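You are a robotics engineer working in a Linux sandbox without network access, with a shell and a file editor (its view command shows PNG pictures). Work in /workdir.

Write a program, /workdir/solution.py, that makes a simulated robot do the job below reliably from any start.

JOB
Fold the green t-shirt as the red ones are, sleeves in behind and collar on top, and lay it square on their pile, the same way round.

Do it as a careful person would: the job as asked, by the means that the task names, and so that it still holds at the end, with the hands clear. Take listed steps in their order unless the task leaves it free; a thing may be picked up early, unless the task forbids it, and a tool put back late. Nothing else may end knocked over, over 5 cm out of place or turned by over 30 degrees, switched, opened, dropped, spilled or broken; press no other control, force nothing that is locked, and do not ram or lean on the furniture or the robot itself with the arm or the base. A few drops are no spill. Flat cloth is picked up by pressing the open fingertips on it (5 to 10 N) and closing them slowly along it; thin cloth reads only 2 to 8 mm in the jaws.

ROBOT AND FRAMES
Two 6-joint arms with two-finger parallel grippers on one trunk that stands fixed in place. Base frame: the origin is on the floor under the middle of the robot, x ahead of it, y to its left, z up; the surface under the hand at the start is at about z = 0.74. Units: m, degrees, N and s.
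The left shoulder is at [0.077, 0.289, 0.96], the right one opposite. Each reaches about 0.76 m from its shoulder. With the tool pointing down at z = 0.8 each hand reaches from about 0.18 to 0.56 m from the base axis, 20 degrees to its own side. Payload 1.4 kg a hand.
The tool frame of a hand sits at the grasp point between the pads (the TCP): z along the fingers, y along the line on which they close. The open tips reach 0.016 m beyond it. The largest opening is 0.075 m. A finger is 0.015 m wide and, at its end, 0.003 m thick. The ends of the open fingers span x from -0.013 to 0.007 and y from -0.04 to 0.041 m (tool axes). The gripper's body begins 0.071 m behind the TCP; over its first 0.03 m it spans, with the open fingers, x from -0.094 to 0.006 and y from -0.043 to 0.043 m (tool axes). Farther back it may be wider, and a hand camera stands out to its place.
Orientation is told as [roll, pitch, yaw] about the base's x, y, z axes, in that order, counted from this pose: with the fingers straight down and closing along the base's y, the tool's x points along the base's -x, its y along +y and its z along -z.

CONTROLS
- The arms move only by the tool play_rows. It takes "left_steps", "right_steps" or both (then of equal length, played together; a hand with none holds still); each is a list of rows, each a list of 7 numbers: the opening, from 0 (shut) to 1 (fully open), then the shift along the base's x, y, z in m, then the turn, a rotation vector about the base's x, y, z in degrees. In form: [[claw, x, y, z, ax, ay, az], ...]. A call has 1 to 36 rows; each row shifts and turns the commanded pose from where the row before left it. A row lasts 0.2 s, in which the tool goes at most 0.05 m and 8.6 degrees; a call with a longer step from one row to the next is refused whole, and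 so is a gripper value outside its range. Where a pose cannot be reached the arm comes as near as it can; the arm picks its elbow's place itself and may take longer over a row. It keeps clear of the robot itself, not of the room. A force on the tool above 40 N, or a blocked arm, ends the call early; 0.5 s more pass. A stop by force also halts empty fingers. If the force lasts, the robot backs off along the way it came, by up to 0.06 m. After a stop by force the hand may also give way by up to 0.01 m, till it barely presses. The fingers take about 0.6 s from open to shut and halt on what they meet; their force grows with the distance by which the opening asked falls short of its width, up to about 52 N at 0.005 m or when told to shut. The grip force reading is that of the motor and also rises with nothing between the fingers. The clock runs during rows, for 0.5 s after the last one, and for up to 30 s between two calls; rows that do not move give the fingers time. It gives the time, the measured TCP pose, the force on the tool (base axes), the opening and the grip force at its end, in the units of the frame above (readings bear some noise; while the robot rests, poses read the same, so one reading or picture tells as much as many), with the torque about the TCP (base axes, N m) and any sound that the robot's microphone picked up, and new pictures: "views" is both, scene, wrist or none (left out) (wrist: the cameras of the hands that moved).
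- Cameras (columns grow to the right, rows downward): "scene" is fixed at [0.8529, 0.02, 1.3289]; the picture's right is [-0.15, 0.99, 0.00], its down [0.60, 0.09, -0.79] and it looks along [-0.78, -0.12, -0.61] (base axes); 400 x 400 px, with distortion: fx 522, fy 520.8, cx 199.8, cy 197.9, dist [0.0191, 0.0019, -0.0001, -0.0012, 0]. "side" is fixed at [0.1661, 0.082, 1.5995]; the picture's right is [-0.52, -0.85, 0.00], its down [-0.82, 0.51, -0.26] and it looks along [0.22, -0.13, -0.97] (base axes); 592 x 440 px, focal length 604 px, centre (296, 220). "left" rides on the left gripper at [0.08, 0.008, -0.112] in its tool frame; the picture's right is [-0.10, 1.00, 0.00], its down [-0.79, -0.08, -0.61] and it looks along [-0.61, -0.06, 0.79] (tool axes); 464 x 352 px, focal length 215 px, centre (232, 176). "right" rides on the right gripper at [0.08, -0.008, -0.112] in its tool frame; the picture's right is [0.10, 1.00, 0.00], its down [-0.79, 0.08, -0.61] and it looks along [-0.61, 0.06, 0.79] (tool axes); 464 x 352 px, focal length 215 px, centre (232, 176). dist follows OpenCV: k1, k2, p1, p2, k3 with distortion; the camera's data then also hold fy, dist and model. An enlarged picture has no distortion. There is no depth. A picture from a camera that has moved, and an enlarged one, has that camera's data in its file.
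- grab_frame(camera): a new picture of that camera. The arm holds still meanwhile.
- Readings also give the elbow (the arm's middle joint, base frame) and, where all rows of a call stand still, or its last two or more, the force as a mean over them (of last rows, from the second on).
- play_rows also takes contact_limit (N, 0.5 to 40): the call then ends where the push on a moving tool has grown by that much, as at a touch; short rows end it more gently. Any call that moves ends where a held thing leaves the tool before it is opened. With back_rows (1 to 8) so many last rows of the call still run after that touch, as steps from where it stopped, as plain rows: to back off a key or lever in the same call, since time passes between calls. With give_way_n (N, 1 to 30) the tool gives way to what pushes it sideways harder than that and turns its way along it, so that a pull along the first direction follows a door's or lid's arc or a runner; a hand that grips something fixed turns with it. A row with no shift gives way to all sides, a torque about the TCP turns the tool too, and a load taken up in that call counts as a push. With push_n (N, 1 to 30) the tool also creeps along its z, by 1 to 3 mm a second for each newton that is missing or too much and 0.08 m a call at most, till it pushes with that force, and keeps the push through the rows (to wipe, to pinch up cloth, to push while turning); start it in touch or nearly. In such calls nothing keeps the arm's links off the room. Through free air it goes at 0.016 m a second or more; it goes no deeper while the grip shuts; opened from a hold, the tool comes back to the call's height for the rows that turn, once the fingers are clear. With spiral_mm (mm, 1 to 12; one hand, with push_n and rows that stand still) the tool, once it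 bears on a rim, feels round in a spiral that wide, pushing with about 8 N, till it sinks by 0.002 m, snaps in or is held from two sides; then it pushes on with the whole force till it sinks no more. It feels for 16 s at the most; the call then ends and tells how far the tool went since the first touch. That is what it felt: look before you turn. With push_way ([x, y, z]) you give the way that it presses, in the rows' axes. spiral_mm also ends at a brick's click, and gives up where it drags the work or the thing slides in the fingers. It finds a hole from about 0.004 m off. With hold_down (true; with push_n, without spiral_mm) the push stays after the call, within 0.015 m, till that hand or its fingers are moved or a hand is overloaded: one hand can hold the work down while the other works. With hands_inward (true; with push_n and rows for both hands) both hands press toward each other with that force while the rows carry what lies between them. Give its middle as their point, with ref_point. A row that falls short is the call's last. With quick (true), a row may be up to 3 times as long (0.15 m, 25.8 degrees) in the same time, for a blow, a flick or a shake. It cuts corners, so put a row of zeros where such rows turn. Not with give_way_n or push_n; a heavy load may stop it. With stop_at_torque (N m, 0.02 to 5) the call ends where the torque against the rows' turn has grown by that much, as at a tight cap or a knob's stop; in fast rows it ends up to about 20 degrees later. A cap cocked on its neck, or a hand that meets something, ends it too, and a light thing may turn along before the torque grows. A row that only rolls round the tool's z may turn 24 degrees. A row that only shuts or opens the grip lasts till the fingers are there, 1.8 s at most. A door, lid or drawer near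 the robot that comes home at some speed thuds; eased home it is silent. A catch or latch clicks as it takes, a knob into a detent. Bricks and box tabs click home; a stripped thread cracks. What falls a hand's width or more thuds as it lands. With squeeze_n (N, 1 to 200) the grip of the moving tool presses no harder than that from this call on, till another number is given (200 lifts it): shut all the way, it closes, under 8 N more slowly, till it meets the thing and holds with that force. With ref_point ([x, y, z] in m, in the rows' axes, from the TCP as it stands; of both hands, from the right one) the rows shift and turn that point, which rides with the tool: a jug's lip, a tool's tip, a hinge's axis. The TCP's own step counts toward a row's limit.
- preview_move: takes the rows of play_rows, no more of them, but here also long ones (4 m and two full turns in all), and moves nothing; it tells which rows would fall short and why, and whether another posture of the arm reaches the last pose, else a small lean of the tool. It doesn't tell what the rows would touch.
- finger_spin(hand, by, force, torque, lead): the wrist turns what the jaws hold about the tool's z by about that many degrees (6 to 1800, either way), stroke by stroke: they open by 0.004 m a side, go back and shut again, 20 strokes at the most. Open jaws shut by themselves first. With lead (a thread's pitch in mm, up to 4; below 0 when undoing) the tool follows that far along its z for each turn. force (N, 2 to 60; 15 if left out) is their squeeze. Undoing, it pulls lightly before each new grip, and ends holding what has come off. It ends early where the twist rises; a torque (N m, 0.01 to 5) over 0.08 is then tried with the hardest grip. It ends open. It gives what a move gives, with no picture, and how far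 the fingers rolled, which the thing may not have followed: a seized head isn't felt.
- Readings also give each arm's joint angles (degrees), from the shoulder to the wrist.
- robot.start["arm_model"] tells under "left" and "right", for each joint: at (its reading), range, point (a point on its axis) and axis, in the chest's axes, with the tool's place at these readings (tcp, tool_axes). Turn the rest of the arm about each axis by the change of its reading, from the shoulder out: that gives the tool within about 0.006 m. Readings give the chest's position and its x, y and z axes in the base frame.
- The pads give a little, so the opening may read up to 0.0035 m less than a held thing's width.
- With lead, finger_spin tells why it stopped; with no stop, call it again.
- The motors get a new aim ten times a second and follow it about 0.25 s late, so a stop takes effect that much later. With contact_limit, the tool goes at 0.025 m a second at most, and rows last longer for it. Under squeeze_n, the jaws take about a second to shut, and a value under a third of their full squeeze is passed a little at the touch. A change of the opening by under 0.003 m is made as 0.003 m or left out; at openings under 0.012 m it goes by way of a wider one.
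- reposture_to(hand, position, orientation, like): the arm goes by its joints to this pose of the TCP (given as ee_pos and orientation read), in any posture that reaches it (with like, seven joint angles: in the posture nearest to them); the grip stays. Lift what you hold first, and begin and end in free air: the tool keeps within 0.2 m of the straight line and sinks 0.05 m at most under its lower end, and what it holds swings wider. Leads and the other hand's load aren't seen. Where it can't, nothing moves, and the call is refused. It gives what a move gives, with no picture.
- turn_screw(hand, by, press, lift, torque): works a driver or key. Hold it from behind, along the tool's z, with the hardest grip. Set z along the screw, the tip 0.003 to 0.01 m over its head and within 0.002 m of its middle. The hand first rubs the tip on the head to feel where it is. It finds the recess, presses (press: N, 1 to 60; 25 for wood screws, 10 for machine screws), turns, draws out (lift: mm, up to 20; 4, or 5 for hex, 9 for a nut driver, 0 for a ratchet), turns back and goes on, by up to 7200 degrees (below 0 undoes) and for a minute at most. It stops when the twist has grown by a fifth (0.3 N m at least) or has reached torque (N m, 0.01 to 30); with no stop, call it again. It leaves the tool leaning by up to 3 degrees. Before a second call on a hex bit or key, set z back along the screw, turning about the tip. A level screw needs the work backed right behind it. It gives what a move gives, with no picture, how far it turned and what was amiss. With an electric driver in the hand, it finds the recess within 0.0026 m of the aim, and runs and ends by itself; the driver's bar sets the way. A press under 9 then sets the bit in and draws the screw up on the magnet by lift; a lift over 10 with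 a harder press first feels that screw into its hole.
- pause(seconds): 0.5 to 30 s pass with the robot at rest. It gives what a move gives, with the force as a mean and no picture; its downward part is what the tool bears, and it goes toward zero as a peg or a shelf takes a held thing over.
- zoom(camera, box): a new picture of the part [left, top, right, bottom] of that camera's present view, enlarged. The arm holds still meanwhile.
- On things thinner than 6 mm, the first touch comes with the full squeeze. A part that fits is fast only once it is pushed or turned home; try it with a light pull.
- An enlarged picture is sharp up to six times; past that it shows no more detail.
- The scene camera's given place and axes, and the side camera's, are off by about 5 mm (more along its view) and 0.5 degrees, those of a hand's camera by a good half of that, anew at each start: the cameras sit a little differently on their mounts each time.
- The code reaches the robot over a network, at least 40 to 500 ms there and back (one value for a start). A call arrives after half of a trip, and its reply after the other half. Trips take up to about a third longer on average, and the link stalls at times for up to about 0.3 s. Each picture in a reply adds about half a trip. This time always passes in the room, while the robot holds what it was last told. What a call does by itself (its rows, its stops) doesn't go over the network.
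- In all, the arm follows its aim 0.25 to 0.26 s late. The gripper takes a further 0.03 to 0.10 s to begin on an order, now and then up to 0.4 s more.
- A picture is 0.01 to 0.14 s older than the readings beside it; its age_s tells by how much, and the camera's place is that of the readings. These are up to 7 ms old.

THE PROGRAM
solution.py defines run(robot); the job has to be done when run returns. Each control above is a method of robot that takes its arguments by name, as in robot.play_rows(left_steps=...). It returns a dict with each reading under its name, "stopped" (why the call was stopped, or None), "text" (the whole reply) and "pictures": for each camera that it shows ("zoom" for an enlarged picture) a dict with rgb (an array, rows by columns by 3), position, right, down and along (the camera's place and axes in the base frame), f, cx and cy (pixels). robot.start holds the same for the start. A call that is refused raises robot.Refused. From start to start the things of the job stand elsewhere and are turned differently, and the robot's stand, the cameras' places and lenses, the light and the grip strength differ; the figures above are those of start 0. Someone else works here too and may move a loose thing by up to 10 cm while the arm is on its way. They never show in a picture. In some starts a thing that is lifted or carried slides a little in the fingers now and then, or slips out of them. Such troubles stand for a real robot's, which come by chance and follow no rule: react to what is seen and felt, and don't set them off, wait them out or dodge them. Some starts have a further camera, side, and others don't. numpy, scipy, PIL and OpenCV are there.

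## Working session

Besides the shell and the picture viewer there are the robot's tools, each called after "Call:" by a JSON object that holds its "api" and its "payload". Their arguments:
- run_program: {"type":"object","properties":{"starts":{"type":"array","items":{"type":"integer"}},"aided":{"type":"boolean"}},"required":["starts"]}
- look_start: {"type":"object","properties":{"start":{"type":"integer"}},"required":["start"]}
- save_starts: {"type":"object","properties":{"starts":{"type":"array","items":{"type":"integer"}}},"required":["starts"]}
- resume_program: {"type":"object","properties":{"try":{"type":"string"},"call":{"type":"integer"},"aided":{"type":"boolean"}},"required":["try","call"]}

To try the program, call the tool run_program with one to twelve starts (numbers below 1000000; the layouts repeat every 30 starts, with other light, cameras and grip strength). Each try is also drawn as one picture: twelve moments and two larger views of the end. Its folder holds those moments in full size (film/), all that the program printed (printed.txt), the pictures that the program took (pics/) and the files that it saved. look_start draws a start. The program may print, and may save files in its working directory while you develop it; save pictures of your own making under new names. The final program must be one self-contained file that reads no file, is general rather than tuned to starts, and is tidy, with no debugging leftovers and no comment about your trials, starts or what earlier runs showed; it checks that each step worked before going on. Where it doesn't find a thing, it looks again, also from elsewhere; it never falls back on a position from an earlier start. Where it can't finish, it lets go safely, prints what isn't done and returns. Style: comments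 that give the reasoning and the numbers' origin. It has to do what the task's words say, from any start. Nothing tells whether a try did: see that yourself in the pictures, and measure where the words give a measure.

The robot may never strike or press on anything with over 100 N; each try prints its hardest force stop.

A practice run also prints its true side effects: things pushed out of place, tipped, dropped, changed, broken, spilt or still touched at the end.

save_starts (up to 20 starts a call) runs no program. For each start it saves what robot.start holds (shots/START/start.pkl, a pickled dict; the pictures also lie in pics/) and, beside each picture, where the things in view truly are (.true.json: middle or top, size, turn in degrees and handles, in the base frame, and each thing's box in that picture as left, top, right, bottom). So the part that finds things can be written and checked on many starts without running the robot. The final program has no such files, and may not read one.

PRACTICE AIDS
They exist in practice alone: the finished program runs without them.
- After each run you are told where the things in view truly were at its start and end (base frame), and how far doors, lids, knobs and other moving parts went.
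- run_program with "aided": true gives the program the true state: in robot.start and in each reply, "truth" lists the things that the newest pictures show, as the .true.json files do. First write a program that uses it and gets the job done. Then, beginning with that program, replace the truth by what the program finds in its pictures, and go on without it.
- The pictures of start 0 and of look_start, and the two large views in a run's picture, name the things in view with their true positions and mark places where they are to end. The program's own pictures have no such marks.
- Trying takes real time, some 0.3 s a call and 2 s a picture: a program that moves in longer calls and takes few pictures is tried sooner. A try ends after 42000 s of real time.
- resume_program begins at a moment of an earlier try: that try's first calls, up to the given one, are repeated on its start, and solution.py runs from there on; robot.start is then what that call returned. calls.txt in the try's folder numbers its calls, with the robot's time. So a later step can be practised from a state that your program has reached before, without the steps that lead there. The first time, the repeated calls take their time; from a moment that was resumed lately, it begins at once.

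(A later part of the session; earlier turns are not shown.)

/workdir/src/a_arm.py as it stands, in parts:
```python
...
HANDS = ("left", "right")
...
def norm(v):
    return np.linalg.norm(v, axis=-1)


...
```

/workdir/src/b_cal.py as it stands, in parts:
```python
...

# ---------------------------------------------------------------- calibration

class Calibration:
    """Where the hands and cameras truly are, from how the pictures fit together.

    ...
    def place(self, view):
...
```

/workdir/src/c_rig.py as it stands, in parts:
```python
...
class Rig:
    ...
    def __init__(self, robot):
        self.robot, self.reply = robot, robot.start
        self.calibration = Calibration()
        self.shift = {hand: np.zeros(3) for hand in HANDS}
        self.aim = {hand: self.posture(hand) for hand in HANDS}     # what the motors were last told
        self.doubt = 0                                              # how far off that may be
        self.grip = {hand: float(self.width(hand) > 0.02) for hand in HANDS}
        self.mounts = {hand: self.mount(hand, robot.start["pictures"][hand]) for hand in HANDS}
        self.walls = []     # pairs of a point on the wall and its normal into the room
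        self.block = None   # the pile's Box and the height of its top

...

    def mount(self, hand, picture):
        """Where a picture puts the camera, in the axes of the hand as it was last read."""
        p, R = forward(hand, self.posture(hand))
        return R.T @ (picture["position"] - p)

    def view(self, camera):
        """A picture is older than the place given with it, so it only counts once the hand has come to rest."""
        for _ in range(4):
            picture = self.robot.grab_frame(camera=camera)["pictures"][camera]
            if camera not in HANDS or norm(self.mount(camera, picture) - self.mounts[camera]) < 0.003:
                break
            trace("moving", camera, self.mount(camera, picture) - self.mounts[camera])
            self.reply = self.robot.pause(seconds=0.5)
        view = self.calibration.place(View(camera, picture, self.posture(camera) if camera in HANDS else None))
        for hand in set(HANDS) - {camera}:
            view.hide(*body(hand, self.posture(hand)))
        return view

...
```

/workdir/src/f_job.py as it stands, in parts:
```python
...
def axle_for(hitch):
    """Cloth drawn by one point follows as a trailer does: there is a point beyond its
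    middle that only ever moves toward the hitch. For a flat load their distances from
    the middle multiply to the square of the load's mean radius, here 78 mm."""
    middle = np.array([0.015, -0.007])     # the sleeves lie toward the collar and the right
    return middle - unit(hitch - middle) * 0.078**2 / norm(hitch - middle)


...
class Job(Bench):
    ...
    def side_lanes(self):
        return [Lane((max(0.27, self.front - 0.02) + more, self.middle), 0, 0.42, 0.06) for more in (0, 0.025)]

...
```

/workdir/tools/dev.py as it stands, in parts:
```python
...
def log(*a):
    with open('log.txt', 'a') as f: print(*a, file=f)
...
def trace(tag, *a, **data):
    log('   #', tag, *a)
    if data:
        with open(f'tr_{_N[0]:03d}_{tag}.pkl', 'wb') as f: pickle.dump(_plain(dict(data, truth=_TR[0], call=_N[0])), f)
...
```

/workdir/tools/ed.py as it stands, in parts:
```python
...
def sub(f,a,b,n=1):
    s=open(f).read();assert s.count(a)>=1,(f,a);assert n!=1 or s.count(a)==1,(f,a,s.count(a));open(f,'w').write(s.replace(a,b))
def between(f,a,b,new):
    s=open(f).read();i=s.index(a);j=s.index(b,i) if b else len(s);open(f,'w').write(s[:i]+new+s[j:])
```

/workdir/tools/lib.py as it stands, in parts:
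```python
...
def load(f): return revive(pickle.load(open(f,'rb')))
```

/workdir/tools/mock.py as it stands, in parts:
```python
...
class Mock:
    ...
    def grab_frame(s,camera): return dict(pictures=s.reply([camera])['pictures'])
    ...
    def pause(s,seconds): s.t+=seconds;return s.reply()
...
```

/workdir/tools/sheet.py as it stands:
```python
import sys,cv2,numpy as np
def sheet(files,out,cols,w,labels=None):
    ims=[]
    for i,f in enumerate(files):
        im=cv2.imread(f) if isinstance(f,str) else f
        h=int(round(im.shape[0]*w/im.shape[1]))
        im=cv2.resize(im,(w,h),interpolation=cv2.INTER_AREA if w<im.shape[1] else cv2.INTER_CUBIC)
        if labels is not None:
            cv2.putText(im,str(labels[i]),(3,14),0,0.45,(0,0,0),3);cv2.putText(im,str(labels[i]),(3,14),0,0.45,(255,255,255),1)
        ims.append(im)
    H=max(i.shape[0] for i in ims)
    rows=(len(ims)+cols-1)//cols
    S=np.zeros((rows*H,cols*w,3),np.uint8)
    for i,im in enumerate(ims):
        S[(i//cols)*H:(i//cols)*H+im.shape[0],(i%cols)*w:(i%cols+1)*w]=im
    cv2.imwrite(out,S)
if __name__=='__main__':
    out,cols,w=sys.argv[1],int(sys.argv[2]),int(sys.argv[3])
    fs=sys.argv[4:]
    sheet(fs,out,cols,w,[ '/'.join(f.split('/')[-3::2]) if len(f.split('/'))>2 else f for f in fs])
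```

View /workdir/v/a.png

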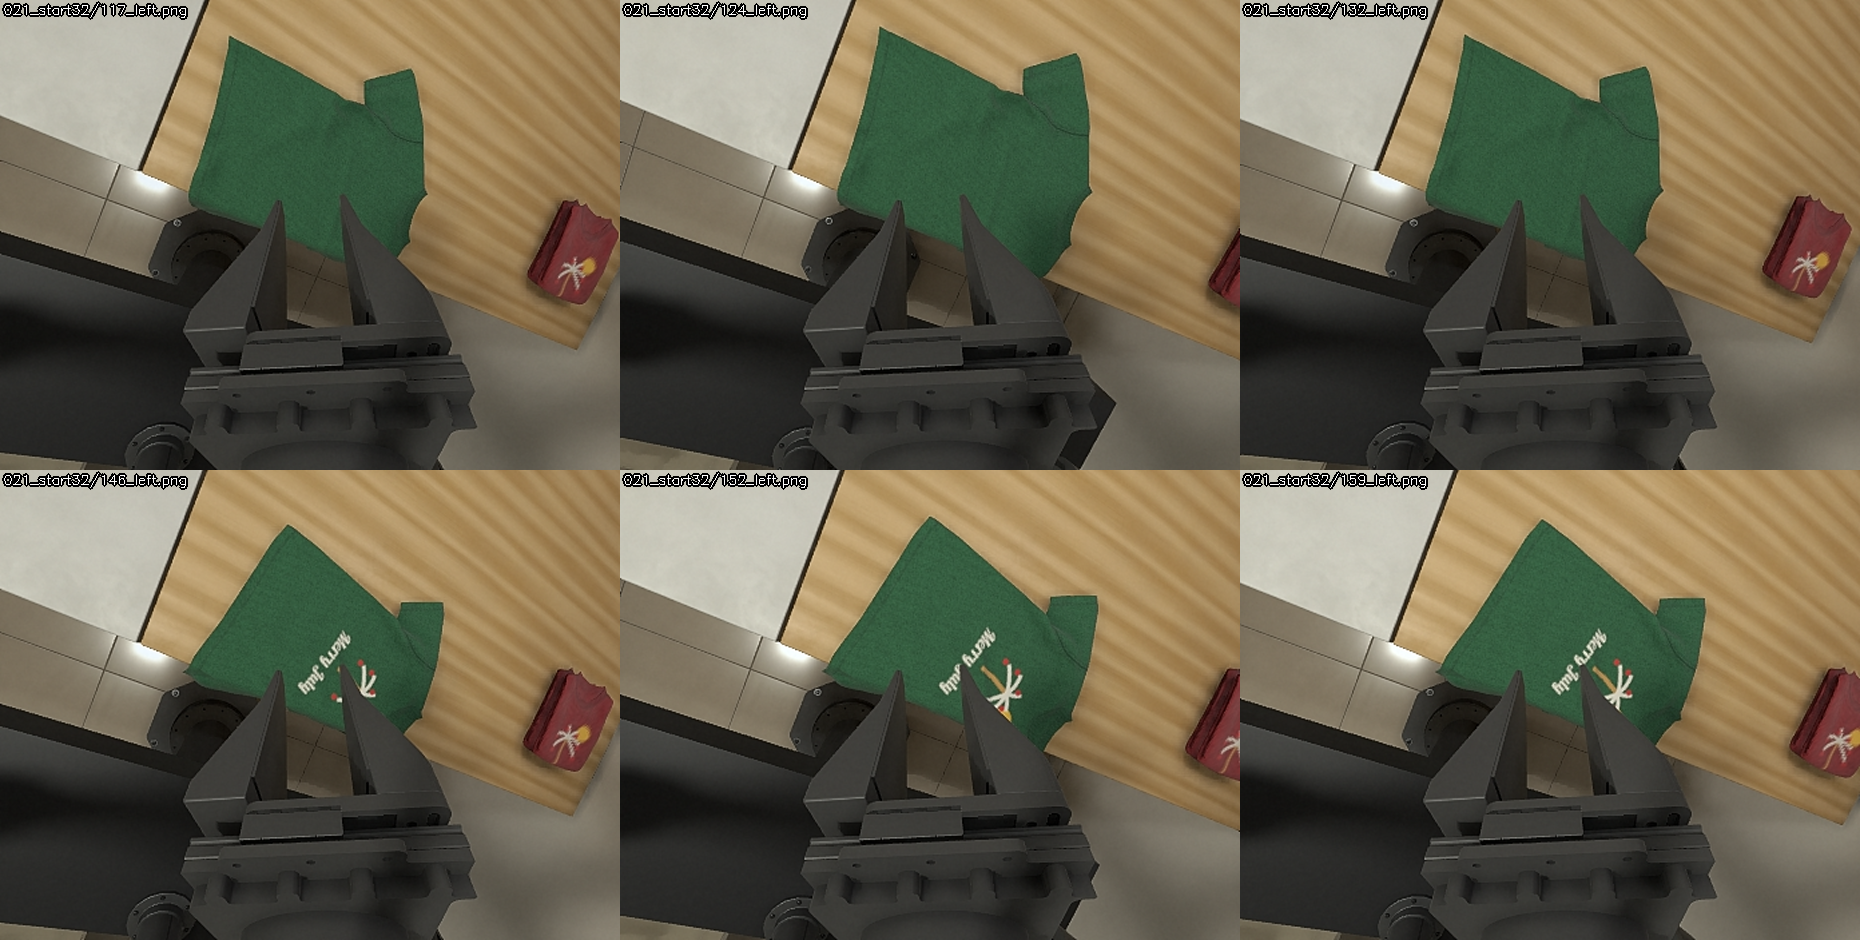

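```bash
cd /workdir; cat > /tmp/t41.py <<'E'
import glob,re,numpy as np
rows=[]
for d in sorted(glob.glob('runs/01[89]_start*')+glob.glob('runs/02*_start*')):
    try: calls=[l.split() for l in open(d+'/calls.txt') if l[0].isdigit()]
    except Exception: continue
    dt=[float(b[1])-float(a[1]) for a,b in zip(calls,calls[1:]) if a[3]=='play_rows' and b[3]=='grab_frame']
    first=[];second=[];mov=0
    for l in open(d+'/log.txt'):
        if '# moving' in l: mov+=1
        if '# hover' in l:
            m=re.findall(r"'(left|right)': \(array\(\[(.*?)\]\)",l)
            v=[np.linalg.norm([float(x) for x in s.split(',')]) for h,s in m]
            if len(v)==2: first.append(v[0]);second.append(v[1])
    if first: rows.append((np.mean(dt),d[5:],np.median(first),np.max(first),np.median(second),np.max(second),mov))
for r in sorted(rows): print('%.2f %s first med %.3f max %.3f second med %.3f max %.3f moving %d'%r)
E
python3 /tmp/t41.py
```

```text
0.05 020_start52 first med 0.006 max 0.007 second med 0.000 max 0.004 moving 0
0.07 020_start59 first med 0.004 max 0.007 second med 0.002 max 0.008 moving 0
0.08 018_start21 first med 0.004 max 0.013 second med 0.004 max 0.006 moving 0
0.08 021_start39 first med 0.006 max 0.010 second med 0.002 max 0.007 moving 0
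0.08 021_start48 first med 0.002 max 0.006 second med 0.002 max 0.012 moving 2
0.08 020_start48 first med 0.002 max 0.003 second med 0.002 max 0.004 moving 1
0.09 020_start36 first med 0.002 max 0.006 second med 0.002 max 0.008 moving 0
0.09 021_start33 first med 0.004 max 0.016 second med 0.004 max 0.006 moving 0
0.09 018_start9 first med 0.006 max 0.010 second med 0.003 max 0.008 moving 1
0.09 019_start9 first med 0.007 max 0.008 second med 0.006 max 0.009 moving 0
0.10 021_start32 first med 0.033 max 0.057 second med 0.005 max 0.057 moving 2
0.10 020_start32 first med 0.007 max 0.048 second med 0.000 max 0.004 moving 1
0.10 019_start0 first med 0.004 max 0.011 second med 0.004 max 0.006 moving 0
0.10 018_start0 first med 0.009 max 0.024 second med 0.003 max 0.006 moving 0
0.16 019_start17 first med 0.003 max 0.004 second med 0.003 max 0.008 moving 4
0.16 019_start13 first med 0.003 max 0.004 second med 0.004 max 0.006 moving 0
0.16 021_start38 first med 0.003 max 0.012 second med 0.004 max 0.014 moving 0
0.17 018_start8 first med 0.002 max 0.008 second med 0.002 max 0.004 moving 0
0.17 019_start8 first med 0.002 max 0.006 second med 0.004 max 0.004 moving 0
0.17 018_start13 first med 0.003 max 0.006 second med 0.003 max 0.006 moving 1
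0.19 019_start3 first med 0.002 max 0.006 second med 0.002 max 0.007 moving 0
0.20 018_start3 first med 0.003 max 0.006 second med 0.003 max 0.007 moving 0
0.20 021_start49 first med 0.000 max 0.004 second med 0.000 max 0.004 moving 0
0.20 021_start47 first med 0.002 max 0.015 second med 0.004 max 0.008 moving 2
0.21 020_start37 first med 0.002 max 0.006 second med 0.004 max 0.010 moving 1
0.21 018_start4 first med 0.002 max 0.004 second med 0.003 max 0.004 moving 0
0.21 020_start49 first med 0.002 max 0.004 second med 0.002 max 0.004 moving 0
0.21 020_start53 first med 0.004 max 0.013 second med 0.006 max 0.006 moving 0
0.22 019_start4 first med 0.002 max 0.002 second med 0.004 max 0.007 moving 0
0.22 019_start27 first med 0.003 max 0.015 second med 0.009 max 0.016 moving 2
0.22 018_start12 first med 0.002 max 0.006 second med 0.003 max 0.004 moving 0
0.22 021_start34 first med 0.002 max 0.004 second med 0.006 max 0.011 moving 0
0.23 021_start27 first med 0.002 max 0.006 second med 0.006 max 0.015 moving 3
0.23 019_start12 first med 0.004 max 0.007 second med 0.002 max 0.004 moving 2
0.24 018_start15 first med 0.002 max 0.007 second med 0.004 max 0.006 moving 0
0.26 021_start5 first med 0.002 max 0.004 second med 0.006 max 0.014 moving 1
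0.27 020_start44 first med 0.002 max 0.007 second med 0.004 max 0.006 moving 1
0.28 019_start5 first med 0.003 max 0.004 second med 0.002 max 0.004 moving 0
0.28 018_start5 first med 0.004 max 0.009 second med 0.004 max 0.004 moving 0
0.29 020_start41 first med 0.004 max 0.007 second med 0.002 max 0.004 moving 0
0.33 019_start2 first med 0.003 max 0.019 second med 0.002 max 0.010 moving 1
0.37 019_start1 first med 0.004 max 0.008 second med 0.003 max 0.009 moving 1
0.38 021_start1 first med 0.004 max 0.004 second med 0.004 max 0.007 moving 0
0.38 018_start1 first med 0.003 max 0.010 second med 0.004 max 0.006 moving 1
0.39 020_start56 first med 0.008 max 0.016 second med 0.002 max 0.004 moving 2
0.42 021_start56 first med 0.004 max 0.014 second med 0.004 max 0.012 moving 0
0.45 018_start24 first med 0.004 max 0.012 second med 0.000 max 0.006 moving 0
0.48 020_start58 first med 0.002 max 0.004 second med 0.006 max 0.011 moving 0
```

```bash
cd /workdir; cat > solution.py <<'E'
import cv2, numpy as np
def run(robot):
    first=None
    for k in range(6):
        r=robot.grab_frame(camera='left');p=r['pictures']['left']
        g=cv2.cvtColor(p['rgb'],cv2.COLOR_RGB2GRAY).astype(np.float32)[:140]
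        first=g if first is None else first
        print(k,r.get('time'),p.get('age_s'),np.round(p['position'],4),np.round(cv2.phaseCorrelate(first,g)[0],1),r.get('left_joint angles'))
        if k==3: robot.pause(seconds=1)
E
```

```text
(no output)
```

Call:
{"api": "resume_program", "payload": {"try": "021_start32", "call": 104}}

```text
start 32: the program ran to its end; ended at 128 s after 7 calls; force stops 0; side effects: none; picture: runs/022_start32/film.png
truly, at the start (base frame, m): green t-shirt middle [0.469, -0.303, 0.767], its own corners (two of the hem, then the upper outer ends) [[0.451, -0.218, 0.742], [0.456, -0.26, 0.742], [0.525, -0.348, 0.741], [0.413, -0.246, 0.751]], the middle of its top edge [0.454, -0.211, 0.743], 24% lying open
truly, at the end (base frame, m): green t-shirt middle [0.409, -0.102, 0.733], its own corners (two of the hem, then the upper outer ends) [[0.274, 0.1, 0.699], [0.539, 0.133, 0.743], [0.648, -0.168, 0.744], [0.279, -0.225, 0.619]], the middle of its top edge [0.421, -0.293, 0.742], 80% lying open
0 None 0.081 [0.3566 0.0566 1.2312] [0. 0.] None
1 None 0.071 [0.3567 0.0566 1.2303] [-2.1  0.4] None
2 None 0.078 [0.3567 0.0566 1.2307] [-0.1 -0.3] None
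3 None 0.085 [0.3567 0.0566 1.2306] [ 0.1 -0.1] None
4 None 0.074 [0.3566 0.0567 1.2328] [-0.1 -0. ] None
5 None 0.067 [0.3566 0.0567 1.2328] [-0. -0.] None
```

```bash
cd /workdir; ls runs/022_start32/pics | tail -14; python3 tools/sheet.py v/a.png 3 620 $(ls runs/022_start32/pics/*left.png | tail -6)
```

```text
125_left.json
125_left.png
126_left.json
126_left.png
127_left.json
127_left.png
128_left.json
128_left.png
130_left.json
130_left.png
131_left.json
131_left.png
```

View /workdir/v/a.png

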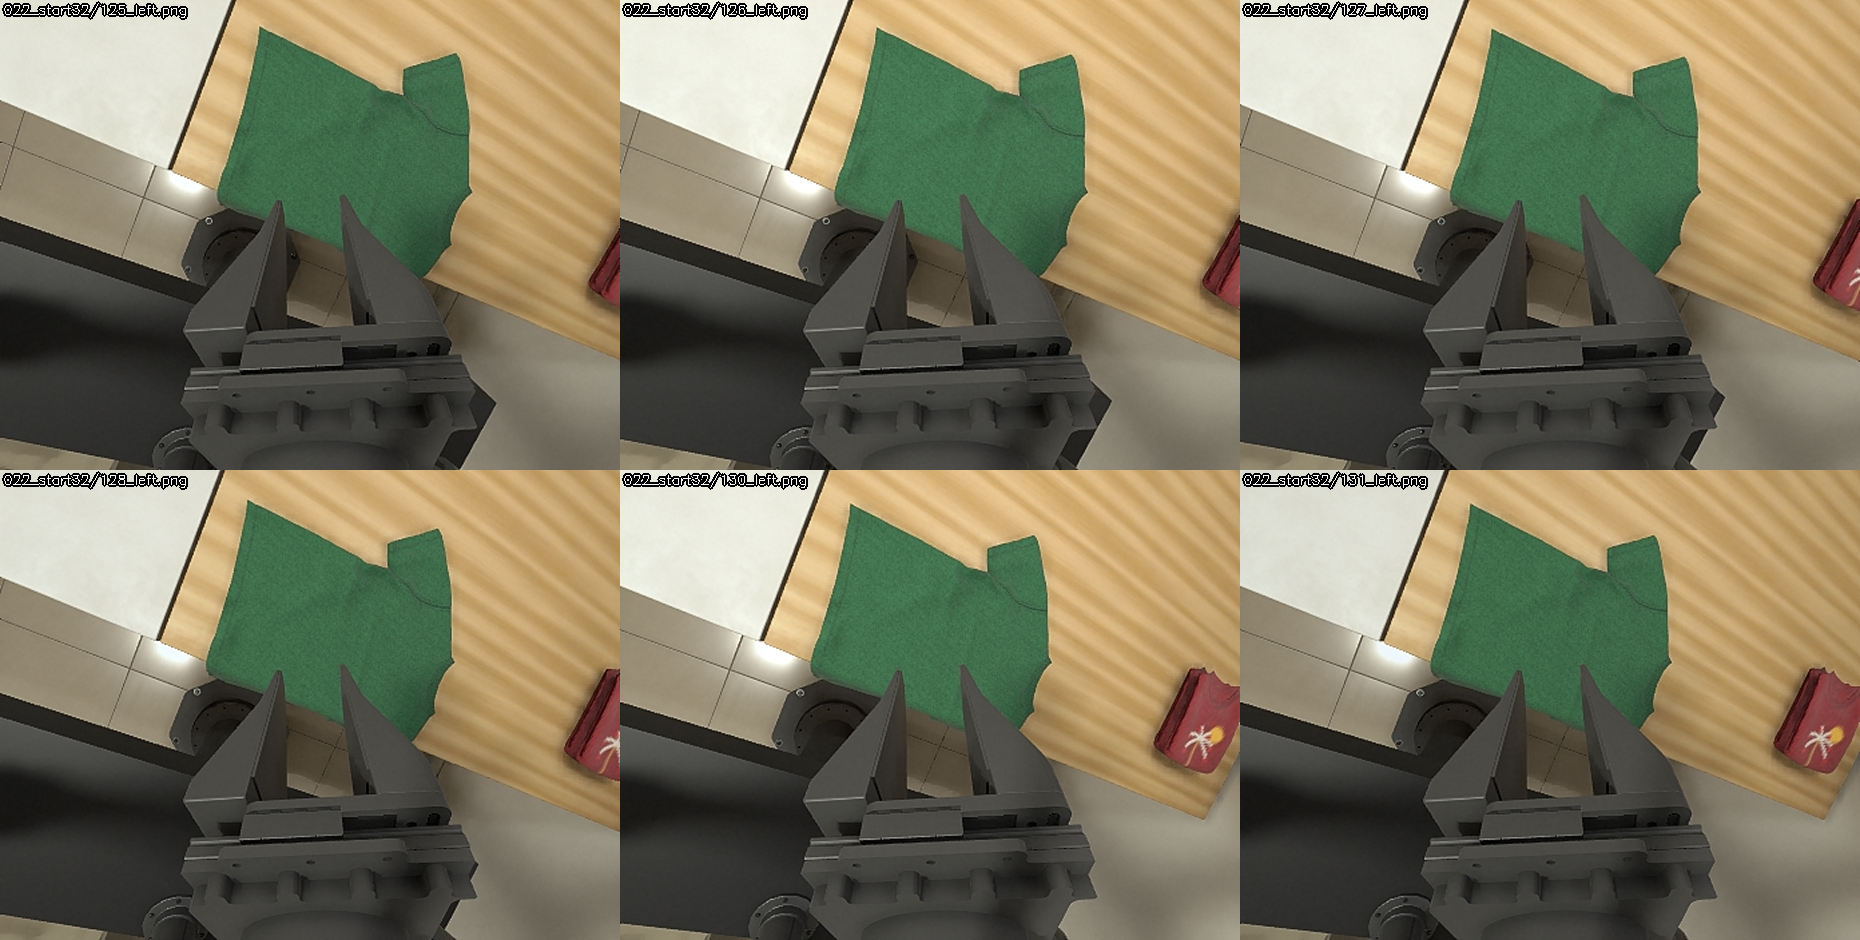

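```bash
cd /workdir; tail -9 runs/022_start32/calls.txt; cat > /tmp/t42.py <<'E'
import cv2,numpy as np,glob,json
def stir(a,b):
    a,b=(cv2.GaussianBlur(np.log(rgb[:140,:,0]+np.float32(20)),(0,0),2) for rgb in (a,b))
    slope=np.hypot(*np.gradient(a));change=b-a
    edges=slope>np.percentile(slope,97)
    return np.abs(change-np.median(change))[edges].sum()/slope[edges].sum()
rd=lambda f:cv2.imread(f)[...,::-1]
fs=sorted(glob.glob('runs/022_start32/pics/*left.png'))[-6:]
print([round(float(stir(rd(a),rd(b))),2) for a,b in zip(fs,fs[1:])])
out=[]
for d in sorted(glob.glob('runs/02[01]_start*')):
  for cam in ('left','right'):
    fs=sorted(glob.glob(d+f'/pics/*_{cam}.json'))
    P=[np.array(json.load(open(f))['position']) for f in fs]
    for k in range(len(fs)-1):
        if np.linalg.norm(P[k]-P[k+1])<0.0006: out.append((d[5:],fs[k].split('/')[-1],round(float(stir(rd(fs[k][:-4]+'png'),rd(fs[k+1][:-4]+'png'))),2)))
print(out)
E
python3 /tmp/t42.py
```

```text
103 122.8 s grab_frame
104 125.3 s play_rows
105 125.4 s grab_frame
106 125.6 s grab_frame
107 125.7 s grab_frame
108 125.9 s grab_frame
109 127.5 s pause
110 127.6 s grab_frame
111 127.8 s grab_frame
[1.73, 2.15, 2.06, 2.7, 0.03]
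[('020_start37', '269_right.json', 0.1), ('020_start44', '070_right.json', 0.07), ('021_start27', '128_right.json', 0.26), ('021_start47', '131_right.json', 0.03), ('021_start47', '137_right.json', 0.12), ('021_start48', '064_right.json', 0.57)]
```

```bash
cd /workdir; mkdir -p old/src_021; cp src/* old/src_021/; cat tools/ed.py; cat tools/mk.sh; cat > /tmp/p1.py <<'E'
exec(open('/workdir/tools/ed.py').read())
sub(C,'''        self.mounts = {hand: self.mount(hand, robot.start["pictures"][hand]) for hand in HANDS}
''','')
between(C,'    def mount(self, hand, picture):','        view = self.calibration.place(','''    def view(self, camera):
        """A hand may go on moving for a second after its motors read at rest, and a picture
        is older than the place given with it. So it counts once the next shows the same."""
        picture = self.robot.grab_frame(camera=camera)["pictures"][camera]
        for _ in range(10 * (camera in HANDS)):
            before, picture = picture, self.robot.grab_frame(camera=camera)["pictures"][camera]
            if stir(before["rgb"], picture["rgb"]) < 0.5:
                break
            trace("moving", camera, stir(before["rgb"], picture["rgb"]))
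''')
sub('/workdir/src/b_cal.py','''

# ---------------------------------------------------------------- calibration
''','''

def stir(before, after):
    """By about how many pixels the edges above the gripper have moved between two of a hand's pictures."""
    a, b = (cv2.GaussianBlur(np.log(rgb[:140, :, 0] + np.float32(20)), (0, 0), 2) for rgb in (before, after))
    slope = np.hypot(*np.gradient(a))
    edges = slope >= np.percentile(slope, 97)
    return np.abs(b - a - np.median(b - a))[edges].mean() / (slope[edges].mean() + 0.002)


# ---------------------------------------------------------------- calibration
''')
sub(F,'middle = np.array([0.015, -0.007])     # the sleeves lie toward the collar and the right','middle = np.array([0.012, 0])      # the sleeves lie toward the collar')
sub(F,'max(0.27, self.front - 0.02) + more','max(0.27, self.front) + more')
E
python3 /tmp/p1.py; grep -n -A16 'def view' src/c_rig.py; ls shots; ls shots/10 shots/10/pics
```

```text
import re
A,C,D,S,W,F=['/workdir/src/'+n+'.py' for n in ('a_arm','c_rig','d_see','d_shirt','e_work','f_job')]
def sub(f,a,b,n=1):
    s=open(f).read();assert s.count(a)>=1,(f,a);assert n!=1 or s.count(a)==1,(f,a,s.count(a));open(f,'w').write(s.replace(a,b))
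def between(f,a,b,new):
    s=open(f).read();i=s.index(a);j=s.index(b,i) if b else len(s);open(f,'w').write(s[:i]+new+s[j:])
#!/bin/bash
# usage: mk.sh exp/file.py   (dev build: src/*.py + harness + experiment)
cd /workdir; (echo "import os;os.environ['OPENBLAS_NUM_THREADS']='1'"; cat src/*.py tools/dev.py "$@") > solution.py; python3 -c "import ast;ast.parse(open('solution.py').read())"; date
113:    def view(self, camera):
114-        """A hand may go on moving for a second after its motors read at rest, and a picture
115-        is older than the place given with it. So it counts once the next shows the same."""
116-        picture = self.robot.grab_frame(camera=camera)["pictures"][camera]
117-        for _ in range(10 * (camera in HANDS)):
118-            before, picture = picture, self.robot.grab_frame(camera=camera)["pictures"][camera]
119-            if stir(before["rgb"], picture["rgb"]) < 0.5:
120-                break
121-            trace("moving", camera, stir(before["rgb"], picture["rgb"]))
122-        view = self.calibration.place(View(camera, picture, self.posture(camera) if camera in HANDS else None))
123-        for hand in set(HANDS) - {camera}:
124-            view.hide(*body(hand, self.posture(hand)))
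125-        return view
126-
127-    def rows(self, hand, postures, grips):
128-        poses = [forward(hand, q) for q in (self.aim[hand], *postures)]
129-        return [[float(grip), *(p1 - p0).tolist(), *Rotation.from_matrix(R1 @ R0.T).as_rotvec(degrees=True).tolist()]
0
1
10
11
12
13
14
15
16
17
18
19
2
20
21
22
23
24
25
26
27
28
29
3
30
31
32
33
4
5
6
7
8
9
shots/10:
pics
start.pkl

shots/10/pics:
000_left.json
000_left.png
000_left.true.json
000_right.json
000_right.png
000_right.true.json
000_scene.json
000_scene.png
000_scene.true.json
000_side.json
000_side.png
000_side.true.json
```

```bash
cd /workdir; python3 tools/sheet.py v/a.png 4 470 $(for s in 10 16 25 20; do ls shots/$s/pics/*scene.png; done) $(for s in 10 16 25 20; do ls shots/$s/pics/*side.png 2>/dev/null || ls shots/$s/pics/*right.png; done); cat tools/mock.py; for s in 10 16 25 20; do echo $s; cat shots/$s/pics/*scene.true.json | tr -d ' \n' | cut -c1-1200; echo; done
```

```text
# kinematic stand-in for the robot: catches crashes, refused rows and unreachable poses. usage: mock.py room_id
import sys,os,shutil
src=open('/workdir/solution.py').read()
os.makedirs('/tmp/mock',exist_ok=True);shutil.rmtree('/tmp/mock');os.makedirs('/tmp/mock');os.chdir('/tmp/mock')
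exec(compile(src,'/workdir/solution.py','exec'))
Calibration.SAG=0;Calibration.fit=lambda s,v:([s.place(x) for x in v],1000)[1]
LAY={'0':((0.41,-0.431),0,(0.44,0.03)),'2':((0.51,-0.73),0,(0.47,-0.3)),'9':((0.36,-0.48),0,(0.33,-0.03)),'27':((0.46,-0.73),0,(0.48,-0.35)),
 '10':((0.126,-0.595),-45,(0.39,-0.32)),'16':((0.725,-0.08),45,(0.45,0.225)),'25':((0.80,-0.15),45,(0.54,0.12)),'20':((0.731,0.41),90,(0.32,0.36))}
class Mock:
    class Refused(Exception): pass
    def __init__(s,lay):
        c,yaw,heap=LAY[lay];s.pile=Box(c,yaw,(0.229,0.189));s.table=Box(s.pile.world([0.185,0.35]),yaw,(0.8,1.12))
        s.g=Grid((0.5,0),1.2,0.003);s.shape=np.array([[.1,0],[.05,.09],[-.04,.11],[-.12,.02],[-.08,-.07],[.04,-.12]])+heap
        s.cmd={h:forward(h,np.array([30,15,85,78,90,30.])) for h in HANDS};s.w={h:0.075 for h in HANDS};s.t=0;s.span=0.5;s.hold={h:0 for h in HANDS};s.paint();s.start=s.reply(HANDS)
    def paint(s):
        im=np.zeros(s.g.shape+(3,),np.uint8)+np.uint8([120,118,115]);im[s.g.fill(s.table.corners())>0]=(200,160,105)
        im[s.g.fill(s.pile.corners())>0]=(150,55,55);im[s.g.fill(Box(s.pile.world([-.04,0]),s.pile.yaw,(.09,.03)).corners())>0]=(220,220,215)
        im[s.g.fill(s.shape)>0]=(60,92,60)
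        if getattr(s,'print_',None) is not None: im[s.g.fill(s.print_)>0]=(220,220,215)
        s.im=im
    def actual(s,h):
        p,R=s.cmd[h];low=(p+R@TIP)[2]-0.01*math.hypot(R[0,2],R[1,2])
        if all(s.hold.values()):
            d=s.cmd[OTHER[h]][0]-p;over=norm(d)-s.span
            if over>0 and inverse(h,p+unit(d)*over/2,R) is not None: p=p+unit(d)*over/2
        return p+[0,0,max(0,TABLE-low)],R
    def pic(s,h):
        p,R=s.actual(h);k=SIDE[h]
        along=unit(R@[-0.61,-0.06*k,0.79]);right=unit(R@[-0.1*k,1,0]);right=unit(right-along*(right@along));down=np.cross(along,right)
        C=p+R@[0.08,0.008*k,-0.112];K=np.array([[215,0,231.5],[0,215,175.5],[0,0,1]]);x,y=s.g.corner-C[:2]
        A=np.array([[0,-s.g.step,x],[-s.g.step,0,y],[0,0,TABLE-C[2]]])
        rgb=cv2.warpPerspective(s.im,K@np.array([right,down,along])@A,(464,352))
        return dict(rgb=rgb,position=C,right=right,down=down,along=along,f=215,cx=232,cy=176)
    def reply(s,cams=()):
        r=dict(time=s.t,stopped=None,text='',pictures={h:s.pic(h) for h in cams})
        for h in HANDS:
            p,R=s.actual(h);q=inverse(h,p,R)
            r[h+'_ee_pos']=p;r[h+'_joint angles']=np.insert(q,2,0);r[h+'_gripper_width']=s.w[h];r[h+'_ft_force']=[0,0,0]
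        return r
    def grab_frame(s,camera): return dict(pictures=s.reply([camera])['pictures'])
    def reposture_to(s,hand,position,orientation,like):
        s.cmd[hand]=(np.array(position),Rotation.from_euler('xyz',orientation,degrees=True).as_matrix()@DOWN);s.t+=2;return s.reply()
    def preview_move(s,**kw): return dict(text='fine')
    def pause(s,seconds): s.t+=seconds;return s.reply()
    def play_rows(s,views='none',quick=False,**kw):
        st={h:np.array(kw[h+'_steps']) for h in HANDS if h+'_steps' in kw};n={len(v) for v in st.values()};assert len(n)==1;n=n.pop();assert 1<=n<=36
        for i in range(n):
            for h,v in st.items():
                r=v[i];m=3 if quick else 1;assert 0<=r[0]<=1 and norm(r[1:4])<=0.05*m and norm(r[4:])<=8.6*m,r
                p,R=s.cmd[h];s.cmd[h]=(p+r[1:4],Rotation.from_rotvec(r[4:],degrees=True).as_matrix()@R)
                q=inverse(h,*s.cmd[h])
                if q is None or (q<LOW-.01).any() or (q>HIGH+.01).any(): print('!! out of range',h,i,q,s.cmd[h][0])
                if r[0]>0.05: s.w[h]=r[0]*0.075;s.hold[h]=0
                elif s.w[h]>0.004: s.hold[h]=s.cmd[h][0][2]<0.84;s.w[h]=0.003*s.hold[h];s.span=max(0.3,norm(s.cmd['left'][0]-s.cmd['right'][0])+0.05)
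                c,rad=body(h,inverse(h,*s.actual(h)))
                if (c[3:,2]-rad[3:]).min()<TABLE-0.005: print('!! low',h,(c[:,2]-rad).round(3))
            g=gap({h:inverse(h,*s.actual(h)) for h in HANDS})
            if g<0.01: (a,ra),(b,rb)=(body(h,inverse(h,*s.actual(h))) for h in HANDS);G=norm(a[:,None]-b)-ra[:,None]-rb;print('!! arms near',round(g,3),_N[0],i,np.unravel_index(G.argmin(),G.shape))
        s.t+=n*0.2+0.6
        return s.reply(list(st) if views!='none' else ())
M=Mock(sys.argv[1])
variant=lambda r:int(os.environ.get('V',0))
_tr=trace
def trace(tag,*a,**d):
    _tr(tag,*a)
    if tag=='pinched': mock_hook(M,a,d);M.paint()
def mock_hook(M,a,d):
    import inspect
    fr={f.function:f.frame for f in inspect.stack()};J=fr['pinch'].f_locals['self'];y=J.middle;M.print_=None
    def up(b): M.shape=b.world(FLAT);M.print_=Box(b.world(PRINT),0,(.05,.05)).corners()
    def bund(b): M.shape=b.corners();M.print_=Box(b.world([-.04,-.012]),0,(.06,.06)).corners()
    if 'spread' in fr:
        M.n=getattr(M,'n',0)+1
        if M.n%2: M.shape=np.array([[.5,0.08],[.46,.12],[.3,-.2],[.44,-.05]])+[0,y]
        else: b=Box((max(.27,J.front)+.28,y),176,(0,0));M.shape=b.world(np.c_[FLAT[:,0].clip(None,.3),FLAT[:,1]])
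    elif 'lay_by_side' in fr: up(Box((J.side_lanes()[0].centre[0]+.175,y+0.18),-87,(0,0)))
    elif 'lay_by_hem' in fr: lane=J.hem_lanes()[0];up(Box(lane.world([-.012,0]),lane.yaw+float(os.environ.get('T',5)),(0,0)))
    elif 'turn_over' in fr: M.b=b=Box((max(0.362,M.table.corners()[:,0].min()+.11),y+0.2),-90,(0,0));M.shape=b.world(np.c_[FLAT[:,0],FLAT[:,1].clip(-0.088)])
    elif 'fold_far_side' in fr: M.shape=M.b.world(np.c_[FLAT[:,0],FLAT[:,1].clip(-0.088,0.09)])
    elif 'fold_in_half' in fr: bund(Box(M.b.world([0.11,0]),88,(0.22,0.18)))
    elif 'onto_pile' in fr: bund(Box(M.pile.world([0,0.02]),M.pile.yaw+9,(.22,.18)))
    elif 'nudge' in fr: bund(Box(M.pile.world([0,0.002]),M.pile.yaw+1,(.22,.18)))
try: run(M)
finally:
    if len(sys.argv)>2: print(open('log.txt').read())
    print('time',M.t,'calls',_N[0],'cpu',time.process_time())
10
{"time_s":0.0,"things":[{"name":"greent-shirt","centre":[0.399,-0.321,0.767],"corners":[[0.358,-0.21,0.742],[0.293,-0.405,0.758],[0.417,-0.422,0.746],[0.525,-0.261,0.742]],"top_z":0.816,"own_corners":[[0.48,-0.29,0.742],[0.44,-0.301,0.742],[0.364,-0.383,0.741],[0.447,-0.256,0.751]],"lies_open":0.24,"neck":[0.488,-0.292,0.743],"box":[12,262,177,403]},{"name":"foldedredt-shirt","centre":[0.126,-0.595,0.771],"size":[0.189,0.229,0.021],"yaw":-134.0,"tilt":0,"foot_top_z":[0.761,0.782],"box":[-5,151,36,206]},{"name":"foldedredt-shirt","centre":[0.136,-0.599,0.75],"size":[0.189,0.229,0.021],"yaw":-136.0,"tilt":0,"foot_top_z":[0.738,0.762],"box":[-5,186,38,219]}]}

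16
{"time_s":0.0,"things":[{"name":"greent-shirt","centre":[0.461,0.22,0.767],"corners":[[0.384,0.13,0.742],[0.587,0.169,0.758],[0.541,0.284,0.746],[0.347,0.301,0.742]],"top_z":0.816,"own_corners":[[0.394,0.276,0.742],[0.424,0.246,0.742],[0.533,0.22,0.741],[0.382,0.23,0.751]],"lies_open":0.24,"neck":[0.393,0.284,0.743],"box":[107,282,265,403]}]}

25
{"time_s":0.0,"things":[{"name":"greent-shirt","centre":[0.554,0.125,0.767],"corners":[[0.48,0.032,0.742],[0.681,0.078,0.758],[0.631,0.192,0.746],[0.437,0.202,0.742]],"top_z":0.816,"own_corners":[[0.485,0.178,0.742],[0.516,0.15,0.742],[0.625,0.127,0.741],[0.474,0.132,0.751]],"lies_open":0.24,"neck":[0.483,0.186,0.743],"box":[204,279,365,403]}]}

20
{"time_s":0.0,"things":[{"name":"greent-shirt","centre":[0.328,0.356,0.767],"corners":[[0.311,0.238,0.742],[0.461,0.379,0.758],[0.361,0.452,0.746],[0.188,0.362,0.742]],"top_z":0.816,"own_corners":[[0.241,0.367,0.742],[0.282,0.357,0.742],[0.388,0.393,0.741],[0.255,0.321,0.751]],"lies_open":0.24,"neck":[0.235,0.372,0.743],"box":[57,232,158,339]}]}
```

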